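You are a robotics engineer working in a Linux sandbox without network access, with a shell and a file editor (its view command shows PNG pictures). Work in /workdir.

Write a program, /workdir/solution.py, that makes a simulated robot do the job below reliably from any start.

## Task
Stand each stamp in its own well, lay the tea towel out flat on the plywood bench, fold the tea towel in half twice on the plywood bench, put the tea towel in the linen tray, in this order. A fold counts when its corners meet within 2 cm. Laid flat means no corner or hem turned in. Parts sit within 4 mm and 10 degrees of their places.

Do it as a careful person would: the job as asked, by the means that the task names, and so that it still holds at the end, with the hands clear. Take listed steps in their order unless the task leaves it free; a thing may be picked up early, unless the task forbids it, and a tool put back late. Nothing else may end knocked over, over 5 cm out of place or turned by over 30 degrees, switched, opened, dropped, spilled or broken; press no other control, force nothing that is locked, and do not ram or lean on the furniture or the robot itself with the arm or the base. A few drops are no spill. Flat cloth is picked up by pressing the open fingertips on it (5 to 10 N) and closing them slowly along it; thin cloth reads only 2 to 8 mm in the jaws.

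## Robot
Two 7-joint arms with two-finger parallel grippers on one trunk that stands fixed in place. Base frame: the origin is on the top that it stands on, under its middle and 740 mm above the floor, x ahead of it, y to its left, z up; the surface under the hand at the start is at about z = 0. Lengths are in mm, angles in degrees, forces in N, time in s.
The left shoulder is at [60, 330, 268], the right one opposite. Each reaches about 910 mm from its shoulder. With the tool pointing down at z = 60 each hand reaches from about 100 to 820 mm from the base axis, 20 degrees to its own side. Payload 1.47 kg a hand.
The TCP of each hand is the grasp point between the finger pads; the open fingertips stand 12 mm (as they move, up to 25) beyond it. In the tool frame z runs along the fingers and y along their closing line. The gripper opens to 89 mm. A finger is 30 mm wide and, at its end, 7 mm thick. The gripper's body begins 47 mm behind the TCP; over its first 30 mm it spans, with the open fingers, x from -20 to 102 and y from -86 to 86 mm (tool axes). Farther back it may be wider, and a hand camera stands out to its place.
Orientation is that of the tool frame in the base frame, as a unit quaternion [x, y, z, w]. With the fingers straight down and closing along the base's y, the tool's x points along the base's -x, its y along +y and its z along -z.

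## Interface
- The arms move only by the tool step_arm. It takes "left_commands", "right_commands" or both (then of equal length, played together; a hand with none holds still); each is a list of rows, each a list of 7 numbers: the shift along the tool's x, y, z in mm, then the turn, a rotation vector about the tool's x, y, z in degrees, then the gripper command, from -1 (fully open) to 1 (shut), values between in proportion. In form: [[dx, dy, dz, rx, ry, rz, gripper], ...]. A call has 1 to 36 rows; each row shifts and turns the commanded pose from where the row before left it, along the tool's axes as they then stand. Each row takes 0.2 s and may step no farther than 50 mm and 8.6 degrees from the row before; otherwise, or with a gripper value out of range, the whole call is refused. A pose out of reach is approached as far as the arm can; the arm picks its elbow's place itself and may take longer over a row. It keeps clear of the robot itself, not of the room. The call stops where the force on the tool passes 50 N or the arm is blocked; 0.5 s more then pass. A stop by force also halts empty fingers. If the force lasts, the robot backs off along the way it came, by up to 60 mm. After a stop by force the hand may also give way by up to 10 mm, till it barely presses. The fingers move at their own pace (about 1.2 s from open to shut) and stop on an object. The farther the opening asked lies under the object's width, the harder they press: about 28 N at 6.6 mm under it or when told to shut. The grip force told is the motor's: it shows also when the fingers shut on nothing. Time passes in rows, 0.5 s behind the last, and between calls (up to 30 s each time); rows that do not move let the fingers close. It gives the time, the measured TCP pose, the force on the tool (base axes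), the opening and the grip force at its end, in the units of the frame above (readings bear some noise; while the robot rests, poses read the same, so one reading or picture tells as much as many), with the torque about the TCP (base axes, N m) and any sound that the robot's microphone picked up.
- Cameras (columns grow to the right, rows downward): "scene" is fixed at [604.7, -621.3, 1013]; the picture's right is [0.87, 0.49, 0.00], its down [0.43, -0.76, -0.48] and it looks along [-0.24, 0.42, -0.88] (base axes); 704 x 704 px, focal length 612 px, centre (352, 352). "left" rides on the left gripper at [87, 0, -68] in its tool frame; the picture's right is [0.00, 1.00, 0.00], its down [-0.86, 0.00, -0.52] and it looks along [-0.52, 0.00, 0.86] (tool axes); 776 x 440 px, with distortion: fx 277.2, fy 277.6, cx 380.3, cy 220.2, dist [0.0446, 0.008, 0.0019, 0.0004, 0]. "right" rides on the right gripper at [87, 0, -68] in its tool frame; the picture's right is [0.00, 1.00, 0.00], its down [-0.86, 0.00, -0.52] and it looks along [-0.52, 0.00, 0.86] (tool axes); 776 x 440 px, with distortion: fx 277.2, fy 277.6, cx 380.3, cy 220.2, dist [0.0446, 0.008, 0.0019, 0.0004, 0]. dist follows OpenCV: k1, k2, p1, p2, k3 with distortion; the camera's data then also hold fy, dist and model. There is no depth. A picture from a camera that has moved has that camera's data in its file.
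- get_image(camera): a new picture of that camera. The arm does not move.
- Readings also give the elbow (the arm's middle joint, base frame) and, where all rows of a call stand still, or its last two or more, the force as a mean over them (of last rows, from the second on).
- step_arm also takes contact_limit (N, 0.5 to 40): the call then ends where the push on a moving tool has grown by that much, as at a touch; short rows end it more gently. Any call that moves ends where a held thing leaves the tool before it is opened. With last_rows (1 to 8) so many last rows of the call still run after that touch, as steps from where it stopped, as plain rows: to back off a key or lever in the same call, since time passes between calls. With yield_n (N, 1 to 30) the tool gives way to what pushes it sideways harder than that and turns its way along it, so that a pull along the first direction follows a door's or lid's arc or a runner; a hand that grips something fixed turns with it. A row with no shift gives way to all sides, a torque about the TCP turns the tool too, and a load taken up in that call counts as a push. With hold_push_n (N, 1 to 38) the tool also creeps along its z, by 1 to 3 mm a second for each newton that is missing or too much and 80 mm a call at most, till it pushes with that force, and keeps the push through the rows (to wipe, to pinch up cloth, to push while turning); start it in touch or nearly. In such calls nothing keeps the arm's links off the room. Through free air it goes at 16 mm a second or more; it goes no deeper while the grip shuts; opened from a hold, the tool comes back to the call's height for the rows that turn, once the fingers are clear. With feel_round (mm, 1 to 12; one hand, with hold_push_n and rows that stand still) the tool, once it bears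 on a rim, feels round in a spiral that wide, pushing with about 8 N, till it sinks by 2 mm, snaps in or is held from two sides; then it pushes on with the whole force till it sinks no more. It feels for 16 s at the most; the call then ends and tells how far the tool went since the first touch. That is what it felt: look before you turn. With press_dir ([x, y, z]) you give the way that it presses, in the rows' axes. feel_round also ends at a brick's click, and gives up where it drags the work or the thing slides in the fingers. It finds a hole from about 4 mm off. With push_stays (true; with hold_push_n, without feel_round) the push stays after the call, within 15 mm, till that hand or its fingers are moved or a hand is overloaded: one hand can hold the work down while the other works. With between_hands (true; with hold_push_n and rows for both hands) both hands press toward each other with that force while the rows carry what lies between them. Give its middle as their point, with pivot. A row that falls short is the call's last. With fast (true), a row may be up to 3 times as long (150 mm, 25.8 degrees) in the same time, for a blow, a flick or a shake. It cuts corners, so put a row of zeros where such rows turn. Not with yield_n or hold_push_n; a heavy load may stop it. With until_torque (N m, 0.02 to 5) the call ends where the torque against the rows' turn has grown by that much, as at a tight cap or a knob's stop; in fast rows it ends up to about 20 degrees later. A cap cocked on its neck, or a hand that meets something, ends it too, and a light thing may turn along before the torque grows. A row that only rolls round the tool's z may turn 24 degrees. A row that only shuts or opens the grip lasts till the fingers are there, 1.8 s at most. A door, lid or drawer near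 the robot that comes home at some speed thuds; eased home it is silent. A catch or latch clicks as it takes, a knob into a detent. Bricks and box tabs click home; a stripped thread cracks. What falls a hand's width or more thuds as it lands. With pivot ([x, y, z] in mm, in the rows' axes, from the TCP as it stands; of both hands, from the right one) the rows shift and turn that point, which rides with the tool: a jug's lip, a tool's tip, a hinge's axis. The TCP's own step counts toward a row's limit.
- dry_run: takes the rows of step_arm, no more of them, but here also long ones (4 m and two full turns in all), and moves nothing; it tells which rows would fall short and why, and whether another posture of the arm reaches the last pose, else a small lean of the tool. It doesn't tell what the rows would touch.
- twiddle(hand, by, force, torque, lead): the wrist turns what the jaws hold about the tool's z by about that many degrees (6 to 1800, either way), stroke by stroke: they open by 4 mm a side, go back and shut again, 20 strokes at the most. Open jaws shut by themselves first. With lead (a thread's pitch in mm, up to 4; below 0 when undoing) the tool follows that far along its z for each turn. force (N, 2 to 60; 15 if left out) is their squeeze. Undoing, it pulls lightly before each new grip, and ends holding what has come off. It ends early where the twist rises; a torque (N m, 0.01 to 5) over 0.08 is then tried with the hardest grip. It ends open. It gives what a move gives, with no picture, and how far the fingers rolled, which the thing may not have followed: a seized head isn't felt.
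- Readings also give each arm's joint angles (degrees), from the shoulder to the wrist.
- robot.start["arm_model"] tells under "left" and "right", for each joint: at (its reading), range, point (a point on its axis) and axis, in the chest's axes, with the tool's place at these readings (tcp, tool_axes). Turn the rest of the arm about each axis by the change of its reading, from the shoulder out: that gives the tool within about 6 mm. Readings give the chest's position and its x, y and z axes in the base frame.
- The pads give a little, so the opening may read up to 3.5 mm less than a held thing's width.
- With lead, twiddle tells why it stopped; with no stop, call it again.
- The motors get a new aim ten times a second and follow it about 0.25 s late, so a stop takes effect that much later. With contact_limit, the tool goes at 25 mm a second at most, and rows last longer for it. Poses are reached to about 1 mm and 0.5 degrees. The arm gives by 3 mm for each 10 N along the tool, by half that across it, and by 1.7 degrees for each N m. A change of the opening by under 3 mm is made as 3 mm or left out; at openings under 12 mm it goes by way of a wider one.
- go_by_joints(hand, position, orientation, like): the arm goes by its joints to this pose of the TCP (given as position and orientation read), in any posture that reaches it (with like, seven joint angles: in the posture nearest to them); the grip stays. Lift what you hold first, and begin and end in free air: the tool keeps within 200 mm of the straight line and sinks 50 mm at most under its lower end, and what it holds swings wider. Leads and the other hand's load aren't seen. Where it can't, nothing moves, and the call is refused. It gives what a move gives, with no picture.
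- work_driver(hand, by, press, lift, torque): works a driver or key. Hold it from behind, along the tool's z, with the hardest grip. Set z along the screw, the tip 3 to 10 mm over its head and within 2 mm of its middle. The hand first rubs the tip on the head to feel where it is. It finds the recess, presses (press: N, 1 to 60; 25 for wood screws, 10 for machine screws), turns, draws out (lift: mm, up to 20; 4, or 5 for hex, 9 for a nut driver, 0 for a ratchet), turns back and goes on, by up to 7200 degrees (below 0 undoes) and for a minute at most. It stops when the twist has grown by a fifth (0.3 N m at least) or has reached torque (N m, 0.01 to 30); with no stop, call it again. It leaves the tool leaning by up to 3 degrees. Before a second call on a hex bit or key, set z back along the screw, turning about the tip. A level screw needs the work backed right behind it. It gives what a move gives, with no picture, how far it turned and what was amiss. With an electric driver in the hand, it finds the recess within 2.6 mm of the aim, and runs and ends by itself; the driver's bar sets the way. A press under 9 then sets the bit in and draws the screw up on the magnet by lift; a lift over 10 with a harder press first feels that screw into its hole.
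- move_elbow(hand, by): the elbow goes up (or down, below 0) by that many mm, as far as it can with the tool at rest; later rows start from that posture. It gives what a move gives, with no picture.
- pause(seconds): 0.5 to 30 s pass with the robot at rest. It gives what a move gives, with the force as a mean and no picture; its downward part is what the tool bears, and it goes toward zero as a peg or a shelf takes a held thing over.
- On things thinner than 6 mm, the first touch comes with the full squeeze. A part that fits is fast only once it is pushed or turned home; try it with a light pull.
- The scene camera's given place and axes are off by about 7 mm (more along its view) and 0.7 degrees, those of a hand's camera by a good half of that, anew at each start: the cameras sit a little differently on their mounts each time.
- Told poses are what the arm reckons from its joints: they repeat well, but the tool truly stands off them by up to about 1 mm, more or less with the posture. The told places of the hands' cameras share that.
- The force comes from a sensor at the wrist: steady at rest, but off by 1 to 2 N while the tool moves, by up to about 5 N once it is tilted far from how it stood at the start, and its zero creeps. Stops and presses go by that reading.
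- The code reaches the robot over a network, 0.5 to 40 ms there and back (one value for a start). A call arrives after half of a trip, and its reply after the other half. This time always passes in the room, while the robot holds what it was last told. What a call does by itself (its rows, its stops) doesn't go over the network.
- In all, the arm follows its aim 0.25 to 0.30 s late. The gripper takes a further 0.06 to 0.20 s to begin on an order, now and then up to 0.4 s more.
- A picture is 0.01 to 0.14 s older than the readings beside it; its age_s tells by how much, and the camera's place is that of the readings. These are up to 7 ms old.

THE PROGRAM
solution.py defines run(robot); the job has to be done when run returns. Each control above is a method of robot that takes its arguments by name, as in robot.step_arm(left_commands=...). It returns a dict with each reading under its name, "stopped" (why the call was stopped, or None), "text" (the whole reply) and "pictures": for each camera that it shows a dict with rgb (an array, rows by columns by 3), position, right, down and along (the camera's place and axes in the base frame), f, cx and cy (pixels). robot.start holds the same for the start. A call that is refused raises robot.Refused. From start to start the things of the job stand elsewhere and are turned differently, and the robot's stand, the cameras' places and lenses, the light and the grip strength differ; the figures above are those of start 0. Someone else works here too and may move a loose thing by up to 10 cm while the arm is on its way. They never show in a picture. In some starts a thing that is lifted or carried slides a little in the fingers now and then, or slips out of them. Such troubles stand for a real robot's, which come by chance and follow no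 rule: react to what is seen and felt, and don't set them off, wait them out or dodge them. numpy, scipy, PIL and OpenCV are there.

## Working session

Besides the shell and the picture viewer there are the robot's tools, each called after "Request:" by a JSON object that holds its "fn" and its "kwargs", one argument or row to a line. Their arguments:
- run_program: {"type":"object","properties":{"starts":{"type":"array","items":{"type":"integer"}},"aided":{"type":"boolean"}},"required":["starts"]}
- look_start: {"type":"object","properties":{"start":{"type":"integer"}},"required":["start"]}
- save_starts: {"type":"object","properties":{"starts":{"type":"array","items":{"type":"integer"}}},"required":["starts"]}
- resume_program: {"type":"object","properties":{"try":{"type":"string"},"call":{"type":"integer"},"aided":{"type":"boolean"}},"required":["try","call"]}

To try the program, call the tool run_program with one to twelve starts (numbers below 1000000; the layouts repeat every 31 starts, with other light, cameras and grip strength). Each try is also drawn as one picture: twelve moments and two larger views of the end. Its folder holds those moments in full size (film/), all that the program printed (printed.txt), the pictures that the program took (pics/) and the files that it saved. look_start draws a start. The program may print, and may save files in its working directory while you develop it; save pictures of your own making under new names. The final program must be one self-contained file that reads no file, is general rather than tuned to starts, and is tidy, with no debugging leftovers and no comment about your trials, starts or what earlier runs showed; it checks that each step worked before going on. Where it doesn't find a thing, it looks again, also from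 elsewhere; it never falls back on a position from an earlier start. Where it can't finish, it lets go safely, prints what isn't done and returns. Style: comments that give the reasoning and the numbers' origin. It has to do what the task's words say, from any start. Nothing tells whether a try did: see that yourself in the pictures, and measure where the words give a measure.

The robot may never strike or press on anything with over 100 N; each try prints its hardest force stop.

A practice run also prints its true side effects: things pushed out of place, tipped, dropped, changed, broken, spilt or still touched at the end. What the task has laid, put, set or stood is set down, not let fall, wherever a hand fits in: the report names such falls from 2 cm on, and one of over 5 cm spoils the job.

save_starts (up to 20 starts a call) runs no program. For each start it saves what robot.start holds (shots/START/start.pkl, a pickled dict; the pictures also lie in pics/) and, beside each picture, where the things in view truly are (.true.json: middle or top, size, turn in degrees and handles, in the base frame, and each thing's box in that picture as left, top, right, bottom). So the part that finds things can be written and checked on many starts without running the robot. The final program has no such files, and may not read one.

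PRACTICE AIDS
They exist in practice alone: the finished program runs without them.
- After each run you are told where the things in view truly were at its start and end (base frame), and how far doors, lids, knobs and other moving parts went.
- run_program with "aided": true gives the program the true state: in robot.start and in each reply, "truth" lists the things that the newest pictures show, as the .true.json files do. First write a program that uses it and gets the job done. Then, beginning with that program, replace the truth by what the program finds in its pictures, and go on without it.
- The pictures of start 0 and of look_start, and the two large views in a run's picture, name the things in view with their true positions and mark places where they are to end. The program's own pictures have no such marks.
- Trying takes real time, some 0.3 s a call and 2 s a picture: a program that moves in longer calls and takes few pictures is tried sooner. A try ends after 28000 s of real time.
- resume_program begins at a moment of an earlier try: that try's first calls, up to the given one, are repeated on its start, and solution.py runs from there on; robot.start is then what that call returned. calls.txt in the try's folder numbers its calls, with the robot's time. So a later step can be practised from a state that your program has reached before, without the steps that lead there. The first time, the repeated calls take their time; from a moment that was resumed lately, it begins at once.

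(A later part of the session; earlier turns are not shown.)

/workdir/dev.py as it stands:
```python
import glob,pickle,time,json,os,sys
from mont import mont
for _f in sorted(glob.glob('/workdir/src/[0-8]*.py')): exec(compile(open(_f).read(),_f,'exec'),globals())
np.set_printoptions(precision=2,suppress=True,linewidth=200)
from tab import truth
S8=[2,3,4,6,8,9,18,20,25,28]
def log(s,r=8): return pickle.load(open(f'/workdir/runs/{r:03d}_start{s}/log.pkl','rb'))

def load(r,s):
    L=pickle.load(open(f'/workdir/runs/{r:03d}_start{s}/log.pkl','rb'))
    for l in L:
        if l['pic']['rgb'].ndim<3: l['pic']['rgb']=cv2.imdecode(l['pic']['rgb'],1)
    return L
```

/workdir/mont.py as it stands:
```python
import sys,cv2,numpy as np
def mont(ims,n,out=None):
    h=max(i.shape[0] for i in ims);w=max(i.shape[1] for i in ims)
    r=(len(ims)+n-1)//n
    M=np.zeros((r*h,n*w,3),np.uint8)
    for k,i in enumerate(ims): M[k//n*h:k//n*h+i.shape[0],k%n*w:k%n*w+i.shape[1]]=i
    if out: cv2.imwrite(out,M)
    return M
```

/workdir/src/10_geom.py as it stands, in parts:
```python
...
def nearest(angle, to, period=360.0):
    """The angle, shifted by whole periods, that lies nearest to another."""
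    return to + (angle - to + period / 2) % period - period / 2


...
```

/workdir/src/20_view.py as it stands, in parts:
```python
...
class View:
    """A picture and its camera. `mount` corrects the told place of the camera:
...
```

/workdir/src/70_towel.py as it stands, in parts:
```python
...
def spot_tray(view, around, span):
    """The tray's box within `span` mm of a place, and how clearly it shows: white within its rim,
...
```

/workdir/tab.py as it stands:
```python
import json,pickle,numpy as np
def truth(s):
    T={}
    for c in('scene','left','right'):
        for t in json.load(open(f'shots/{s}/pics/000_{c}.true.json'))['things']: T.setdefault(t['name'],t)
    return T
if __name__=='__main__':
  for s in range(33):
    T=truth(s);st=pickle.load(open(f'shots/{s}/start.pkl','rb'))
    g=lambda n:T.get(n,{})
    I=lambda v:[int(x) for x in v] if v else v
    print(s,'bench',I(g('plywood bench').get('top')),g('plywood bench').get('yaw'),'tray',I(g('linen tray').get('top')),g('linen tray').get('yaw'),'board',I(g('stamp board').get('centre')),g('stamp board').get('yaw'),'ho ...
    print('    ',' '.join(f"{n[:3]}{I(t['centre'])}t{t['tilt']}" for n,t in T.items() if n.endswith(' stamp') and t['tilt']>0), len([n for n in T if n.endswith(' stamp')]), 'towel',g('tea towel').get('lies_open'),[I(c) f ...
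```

```bash
cd /workdir; grep -B14 -A3 -m1 "TROUBLE" runs/029_start20/notes.txt | sed -E 's/ w[0-9.]+ F\[[^]]*\]//g' | cut -c1-200; grep -h " elbow " runs/029_start{1,2}/notes.txt | cut -c1-170 | head -24; for s in 0 1 2 3 7 12 20 27; do echo -n "$s: "; python3 - <<E
import re,numpy as np
from dev import truth
by=truth($s)['stamp board']['centre'][1];L=[];R=[]
for l in open('runs/029_start$s/notes.txt'):
    if l.startswith('EXP F2 '): break
    m=re.match(r' +t (\S+)',l)
    if m:
        for h,e in re.findall(r'([lr])\[[^]]*\] w\S+ F\[[^]]*\] E\[([^]]*)\]',l): (L if h=='l' else R).append([float(m[1]),*map(int,e.split(','))])
L=np.array(L);R=np.array(R);o=np.argsort(-L[:,2])[:6];print('by',by,[(int(t),int(y-by)) for t,x,y,z in L[o]],'xmin',L[:,1].min(),R[:,1].min(),'rmin',R[:,2].min())
E
done
```

```text
     elbow right 58 [34.0, -278.0, 560.0] [45.8, -303.2, 564.1] [-0.  -0.2 -0.5 -0.1 -0.1  0.1  0. ] 107.7
     t 111.4 #47 l[559.9, -161.4, 54.4, -173.3, 0.1, 0.0] E[248, 123, 368] 
     t 113.1 #48 l[560.1, -161.5, 26.6, -173.3, 0.1, 0.0] E[251, 120, 356] r[332.0, -188.1, 26.6, -173.4, -0.0, 0.0] E[84, -303, 564] 
     t 114.5 #49 l[561.1, -162.2, 25.7, -173.3, 0.1, -0.2] E[253, 120, 352] r[332.8, -188.1, 26.2, -173.3, -0.3, 0.4] E[85, -303, 562] 
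     t 120.0 #50 l[561.3, -163.2, 28.0, -173.3, 0.3, 0.2] E[251, 120, 355] r[333.4, -187.3, 27.8, -173.5, 0.1, 0.3] E[83, -303, 564] 
EXP hold [4.3, 2.8]
     t 124.7 #51 l[611.7, 5.3, 370.7, -90.1, -3.5, 5.9] E[228, 202, 478] r[614.0, -226.2, 370.5, -89.9, 0.1, -0.1] E[208, -310, 525] 
     t 126.0 #52 l[611.9, 11.2, 367.0, -90.1, -2.6, 4.7] E[233, 203, 473] r[613.3, -233.4, 368.3, -90.0, 0.4, -0.2] E[206, -313, 527] stopped in row 4 (right hand): the force on the tool changed by as
     t 133.8 #53 l[308.2, 7.8, 34.2, -89.8, 0.1, -0.1] E[109, 239, 547] r[308.8, -230.5, 33.6, -89.8, -0.0, 0.1] E[42, -320, 564] 
     t 134.8 #54 l[295.0, 7.7, 30.7, -89.9, 0.0, 0.0] E[105, 240, 548] r[295.3, -230.2, 30.3, -89.9, -0.0, 0.1] E[34, -323, 565] 
     t 137.2 #55 l[295.0, 7.9, 30.8, -89.9, -0.1, -0.1] E[105, 240, 548] r[295.7, -230.7, 30.0, -89.9, -0.1, 0.1] E[37, -322, 565] 
     t 138.6 #56 l[295.1, 8.1, 60.8, -90.0, -0.1, -0.1] E[98, 266, 556] r[295.9, -231.0, 59.8, -90.0, -0.2, 0.0] E[-7, -333, 558] 
     t 141.7 #57 l[373.4, 78.8, 243.0, -139.9, -0.0, -0.0] E[74, 372, 562] r[366.8, -297.6, 269.4, -126.6, 0.1, 0.0] E[-59, -318, 540] 
     t 146.1 #58 l[401.5, 219.4, 300.4, -238.9, -0.6, -0.3] E[69, 482, 522] r[380.1, -430.8, 378.7, -199.7, 0.1, -0.2] E[-16, -290, 553] stopped in row 13 (left hand): the arm was blocked (forearm on 
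TROUBLE 0 stopped in row 13 (left hand): the arm was blocked (forearm on something outside); the commanded pose is now the measure
     pic 9 scene
  TRUTH trouble (0.71, 31.0, [[312, 42, 1], [573, 45, 1], [598, -265, 6], [354, -213, 2]])
     t 150.0 #60 r[422.0, -503.9, 390.2, -90.0, 16.0, 0.0] E[64, -353, 565] 
     elbow left -79 [73.1, 249.9, 555.1] [60.0, 274.0, 560.2] [ 0.  -0.1  0.1  0.   0.   0.   0. ] 1.1
     elbow left -56 [13.9, 266.0, 554.9] [15.1, 266.2, 554.9] [ 0.2  0.4  0.   0.3 -0.   0.1  0. ] 4.8
     elbow left -72 [-73.0, 279.0, 528.9] [-71.1, 317.9, 535.0] [ 0.2  0.1  0.1 -0.2  0.1  0.2  0. ] 18.3
     elbow right -82 [0.8, -392.1, 552.9] [7.0, -369.8, 557.9] [ 0.6  0.4  0.2 -0.1 -0.1 -0.1  0. ] 45.9
     elbow left 55 [16.0, 402.1, 553.1] [16.0, 402.1, 553.1] [ 0.5 -0.4  0.1 -0.  -0.1  0.2  0. ] 118.5
     elbow left 59 [16.0, 407.1, 552.1] [2.1, 373.9, 557.1] [ 0.2 -0.1 -0.6 -0.  -0.1 -0.1  0. ] 125.0
     elbow right -58 [326.0, -409.0, 376.9] [327.0, -398.0, 381.0] [-0.   0.5  1.3 -0.1 -0.  -0.4  0. ] 156.1
     elbow left -51 [52.1, 278.8, 560.9] [52.1, 278.8, 560.9] [ 0.  -0.3  0.2 -0.4 -0.1 -0.2  0. ] 188.4
     elbow left -113 [-27.0, 239.0, 538.1] [-19.9, 300.0, 553.0] [ 0.2 -0.2  0.3 -0.3  0.   0.   0. ] 192.6
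     elbow left -56 [30.8, 279.9, 559.7] [61.9, 311.0, 565.0] [-0.3  0.3 -0.4 -0.1 -0.   0.   0. ] 206.6
     elbow right 68 [-18.9, -317.0, 554.9] [4.0, -336.2, 560.0] [-1.  -0.8 -1.5  0.  -0.3 -0.1  0. ] 215.3
     elbow right 67 [45.0, -261.1, 556.9] [41.0, -292.2, 563.2] [ 0.5  0.3 -0.9 -0.4  0.2 -0.2  0. ] 272.6
     elbow left -58 [8.1, 278.0, 556.0] [13.9, 316.2, 561.9] [ 0.4 -0.3  1.   0.  -0.  -0.1  0. ] 323.6
     elbow right -50 [225.9, -263.0, 505.9] [225.9, -263.0, 505.9] [0. 0. 0. 0. 0. 0. 0.] 376.1
     elbow right -70 [209.9, -409.2, 512.9] [210.0, -386.9, 519.1] [-0.8  1.8  0.2  0.1 -0.1 -0.2  0. ] 425.5
     elbow right -53 [223.1, -260.2, 507.2] [205.2, -240.0, 512.1] [-0.7  0.4  0.3 -0.  -0.2 -0.1  0. ] 499.5
     elbow right -135 [-35.0, -441.9, 526.9] [-31.0, -336.0, 551.1] [-1.1  1.3  0.  -0.   0.1  0.1  0. ] 526.0
     elbow right -58 [-35.0, -361.9, 548.1] [-35.0, -361.9, 548.1] [-1.   0.2 -0.5  0.1  0.2  0.1  0. ] 546.1
     elbow right -73 [46.9, -404.1, 556.0] [52.9, -379.0, 561.9] [-0.8  0.4  0.1 -0.   0.1  0.2  0. ] 551.6
     elbow right 64 [289.9, -344.0, 456.0] [282.9, -364.0, 462.0] [-1.   1.7 -1.   0.5 -0.1 -0.4  0. ] 596.5
     elbow right -64 [-35.0, -368.0, 548.2] [-24.8, -316.0, 553.0] [ 0.   0.3  0.1 -0.1  0.2  0.3  0. ] 613.5
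     elbow left -52 [-14.0, 277.2, 551.1] [-14.0, 277.2, 551.1] [ 0.5 -0.1  0.1 -0.1 -0.1  0.   0. ] 28.1
     elbow right -62 [6.1, -371.9, 558.1] [19.1, -338.0, 562.9] [ 0.1  0.2 -0.6 -0.  -0.  -0.   0. ] 43.1
     elbow left -87 [-50.1, 360.0, 543.2] [-32.1, 367.0, 548.9] [-0.8  0.7 -0.6  0.  -0.  -0.2  0. ] 90.3
0: by 305.0 [(408, 106), (401, 97), (514, 88), (512, 81), (439, 76), (218, 68)] xmin -68.0 -78.0 rmin -568.0
1: by 355.0 [(477, 169), (475, 161), (471, 139), (473, 135), (123, 52), (117, 47)] xmin -73.0 -46.0 rmin -521.0
2: by 305.0 [(442, 173), (441, 166), (437, 146), (438, 140), (142, 129), (149, 109)] xmin -72.0 -52.0 rmin -557.0
3: by 205.0 [(403, 191), (351, 190), (321, 185), (315, 181), (141, 173), (402, 173)] xmin -71.0 -67.0 rmin -567.0
7: by 205.0 [(357, 192), (430, 189), (327, 185), (318, 178), (429, 173), (77, 166)] xmin -70.0 -32.0 rmin -580.0
12: by 255.0 [(516, 135), (488, 132), (482, 128), (411, 126), (407, 122), (22, 120)] xmin -108.0 -112.0 rmin -562.0
20: by 255.0 [(146, 227), (458, 216), (456, 195), (452, 162), (454, 158), (103, 140)] xmin -72.0 -59.0 rmin -582.0
27: by 355.0 [(555, 133), (554, 132), (550, 113), (552, 107), (192, 89), (441, 59)] xmin -97.0 -54.0 rmin -582.0
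```

```bash
cd /workdir; cat k5.py; python3 k5.py 029:2:overtray:0:l 029:2:overtray:0:r 029:20:overtray:0:l 029:20:overtray:0:r 029:7:overtray:0:l 029:7:overtray:0:r
```

```text
from dev import *
ims=[]
for a in sys.argv[1:]:
    r,s,tag,k,cam=a.split(':');L=[l for l in load(int(r),int(s)) if l.get('tag')==tag and l['cam'][0]==cam];l=L[int(k)];im=l['pic']['rgb'][...,::-1]
    if cam=='s':
        t=l['truth'].get('tea towel');v=View(l['pic'],np.zeros(6));p=np.int32(v.project(np.array(t['centre'],float)[None])[0]) if t else [352,352];x,y=np.clip(p[0],170,534),np.clip(p[1],125,579);im=im[y-125:y+125,x-170:x+170]
    else: im=im[:,90:686]
    im=cv2.resize(np.ascontiguousarray(im),(600,443),interpolation=cv2.INTER_CUBIC);cv2.putText(im,a,(3,14),0,.5,(255,0,0));ims.append(im)
mont(ims,3,'v/a.jpg')
```

View /workdir/v/a.jpg

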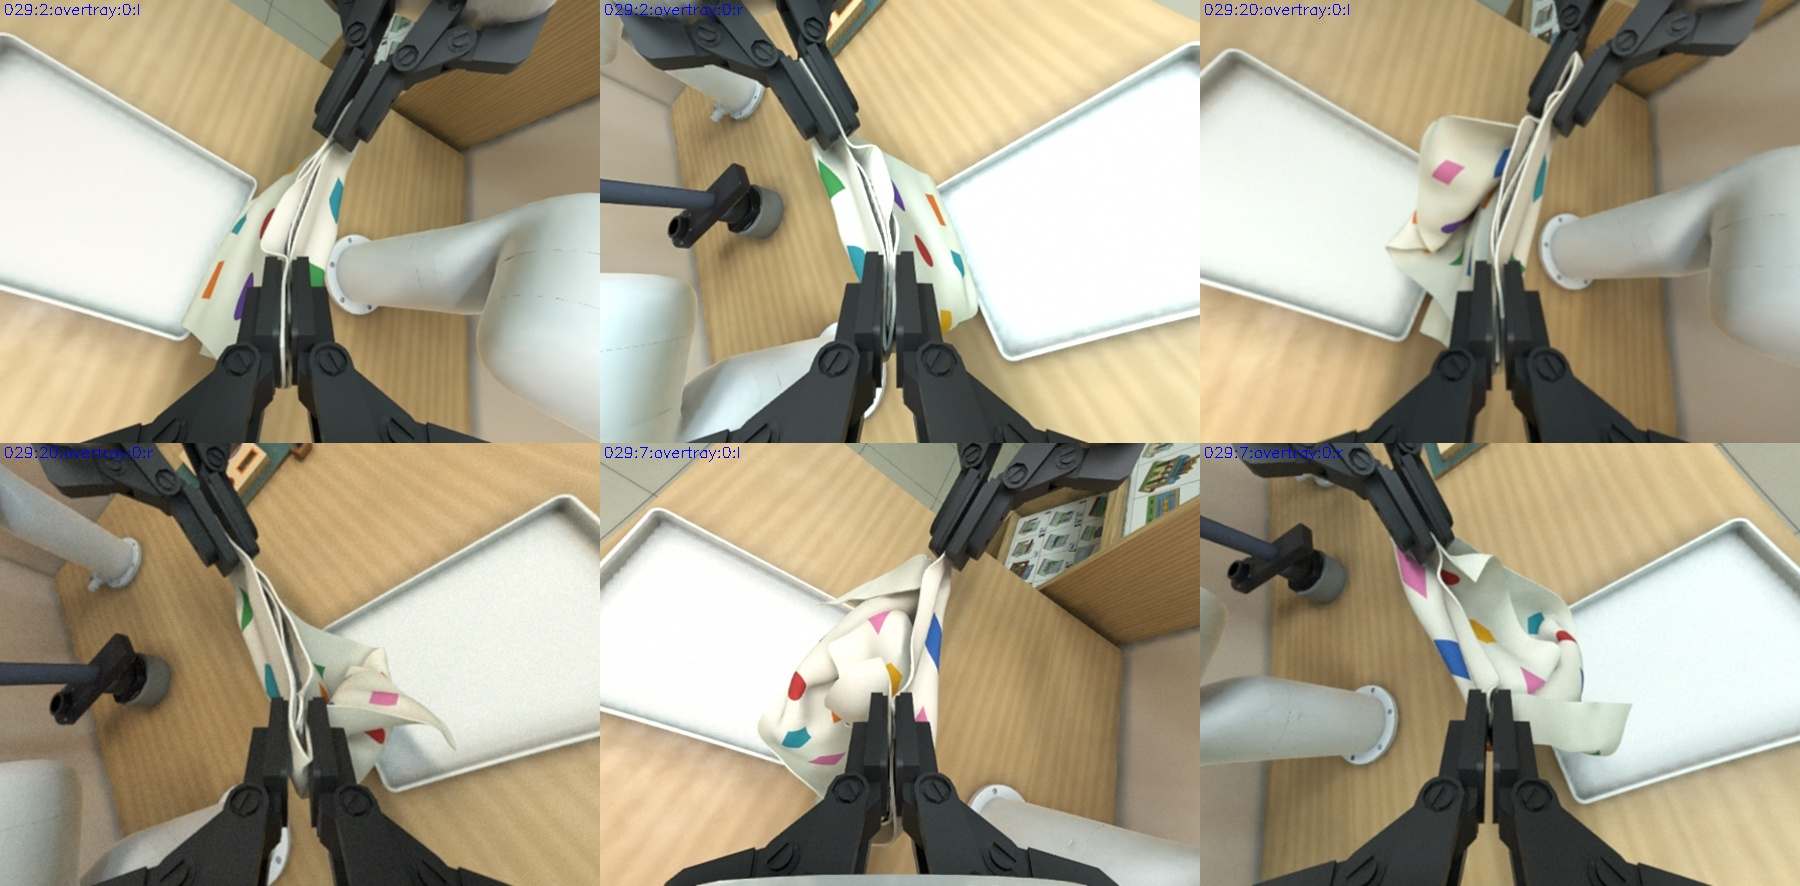

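```bash
cd /workdir; grep -h "EXP hover" runs/029_start*/notes.txt | awk '{printf "%s/%s ",$3,$4}'; echo; cat dev.py | head -20; cat > e4.py <<'E'
from dev import *
for s in (1,2,7,20,27):
    for l in load(29,s):
        if l.get('tag')=='overtray':
            t=l['truth'].get('linen tray');tr=l['tray']
            for off in ([0,0],[70,-60]):
                t0=time.time();box,score=spot_tray(View(l['pic'],l['mount']),tr[0]+off,110)
                print(s,l['cam'],off,box[0]-tr[0],box[1]-tr[1],round(score,2),'true',t and box[0]-(t.get('top') or t['centre'])[:2],t and round(nearest(box[1]-t['yaw']-90,0,180)),round(time.time()-t0,2))
        if l.get('tag')=='T':
            t=l['truth'].get('linen tray');tr=l['tray'];box,score=spot_tray(View(l['pic']),tr[0],110);print(s,'T',box[0]-tr[0],box[1]-tr[1],round(score,2),t and box[0]-(t.get('top') or t['centre'])[:2])
E
python3 e4.py; grep -h "EXP tray" runs/029_start27/notes.txt
```

```text
15/15 7/7 15/15 13/14 12/12 11/12 13/14 15/17 7/7 14/14 11/11 11/11 6/6 5/5 15/15 9/9 15/15 8/8 15/15 10/10 15/15 14/14 14/14 18/19 7/7 14/14 15/15 12/12 6/7 6/6 15/15 10/10 15/15 14/14 12/12 6/6 5/5 15/15 7/7 15/15 13/13 12/12 6/6 5/5 14/14 7/7 15/15 14/14 13/13 8/10 15/15 7/7 15/15 13/13 12/12 7/7 5/5 
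import glob,pickle,time,json,os,sys
from mont import mont
for _f in sorted(glob.glob('/workdir/src/[0-8]*.py')): exec(compile(open(_f).read(),_f,'exec'),globals())
np.set_printoptions(precision=2,suppress=True,linewidth=200)
from tab import truth
S8=[2,3,4,6,8,9,18,20,25,28]
def log(s,r=8): return pickle.load(open(f'/workdir/runs/{r:03d}_start{s}/log.pkl','rb'))

def load(r,s):
    L=pickle.load(open(f'/workdir/runs/{r:03d}_start{s}/log.pkl','rb'))
    for l in L:
        if l['pic']['rgb'].ndim<3: l['pic']['rgb']=cv2.imdecode(l['pic']['rgb'],1)
    return L
1 left [0, 0] [ 1. -2.] 0 0.71 true [-2. -3.] 0 0.59
1 left [70, -60] [ 2. -2.] 0 0.72 true [-1. -3.] 0 0.59
1 right [0, 0] [ 4. -2.] 0 0.72 true [ 1. -3.] 0 0.54
1 right [70, -60] [ 2. -2.] 0 0.73 true [-1. -3.] 0 0.64
1 T [ 1. -2.] 0 0.93 [-2. -3.]
2 left [0, 0] [ 7. -2.] -1 0.65 true [ 3. -1.] -1 0.49
2 left [70, -60] [ 8. -2.] -1 0.65 true [ 4. -1.] -1 0.53
2 right [0, 0] [7. 1.] 0 0.62 true [3. 2.] 0 0.5
2 right [70, -60] [5. 1.] 0 0.64 true [1. 2.] 0 0.51
2 T [4. 1.] 0 0.91 [0. 2.]
7 left [0, 0] [-5. -2.] 0 0.62 true [-4.  2.] -1 0.63
7 left [70, -60] [-4. -2.] 0 0.63 true [-3.  2.] -1 0.67
7 right [0, 0] [ 1. -2.] 1 0.64 true [2. 2.] 0 0.65
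7 right [70, -60] [ 2. -2.] 1 0.65 true [3. 2.] 0 0.48
7 T [-2.  1.] 1 0.9 [-1.  5.]
20 left [0, 0] [-2.  4.] -1 0.65 true [1. 1.] -1 0.49
20 left [70, -60] [-4.  4.] -1 0.65 true [-1.  1.] -1 0.49
20 right [0, 0] [-2.  4.] 0 0.7 true [1. 1.] 0 0.57
20 right [70, -60] [-1.  1.] 0 0.69 true [ 2. -2.] 0 0.52
20 T [1. 4.] 0 0.95 [4. 1.]
27 left [0, 0] [-2. -5.] 0 0.68 true [-3. -3.] 0 0.55
27 left [70, -60] [-1. -5.] 0 0.69 true [-2. -3.] 0 0.49
27 right [0, 0] [ 4. -2.] 0 0.65 true [3. 0.] 0 0.48
27 right [70, -60] [ 5. -2.] 0 0.66 true [4. 0.] 0 0.53
27 T [-2.  1.] 0 0.89 [-3.  3.]
EXP tray (array([ 444., -326.]), -24) 0.88 [-1.  3.]
EXP tray (array([ 443., -411.]), -24) 0.91 [-2.  4.]
EXP tray (array([ 460., -433.]), -25) 0.9 [-3.  4.]
EXP tray (array([ 465., -344.]), -25) 0.82 [-1.  2.]
```

```bash
cd /workdir; cat > e5.py <<'E'
from dev import *
r=int(sys.argv[1])
for s in map(int,sys.argv[2].split(',')):
    last={};prev=None
    for i,l in enumerate(load(r,s)):
        for n,t in l['truth'].items():
            if n in('tea towel',) or n.startswith('spot') or (n.endswith('stamp') and len(sys.argv)<4): continue
            p=np.array((t.get('top') or t['centre'])[:2])
            if n in last and np.linalg.norm(p-last[n][0])>2.5: print(s,n,last[n][0],'->',p,t.get('yaw'),'between',last[n][1],(l['now']['time'],l.get('tag')))
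            last[n]=p,(l['now']['time'],l.get('tag'))
E
python3 e5.py 29 1,2,7,20,27; grep -n "EXP wall" runs/029_start27/notes.txt
```

```text
1 linen tray [ 459. -359.] -> [ 461. -378.] 114.0 between (44.3, 'tray') (64.6, 'tray')
1 linen tray [ 461. -378.] -> [ 462. -361.] 114.0 between (529.8, 'tray') (549.9, 'tray')
2 linen tray [ 420. -326.] -> [ 419. -411.] 81.0 between (41.4, 'tray') (64.4, 'tray')
2 linen tray [ 419. -411.] -> [ 421. -327.] 81.0 between (491.3, 'tray') (514.4, 'tray')
7 linen tray [ 483. -491.] -> [ 486. -401.] 94.0 between (479.7, 'tray') (503.2, 'tray')
7 linen tray [ 486. -401.] -> [ 489. -480.] 93.0 between (567.8, 'T') (590.1, 'tray')
20 linen tray [ 418. -323.] -> [ 420. -459.] 75.0 between (41.0, 'tray') (66.5, 'tray')
20 linen tray [ 420. -459.] -> [ 422. -324.] 75.0 between (506.9, 'tray') (532.7, 'tray')
27 linen tray [ 445. -329.] -> [ 445. -415.] 66.0 between (41.4, 'tray') (65.5, 'tray')
27 linen tray [ 445. -415.] -> [ 463. -437.] 65.0 between (555.5, 'folded') (570.1, 'F2')
27 linen tray [ 463. -437.] -> [ 466. -346.] 65.0 between (606.2, 'tray') (630.2, 'tray')
25:EXP wall 4.0 -89.16610833488113
439:EXP wall 4.0 88.97587909598514
```

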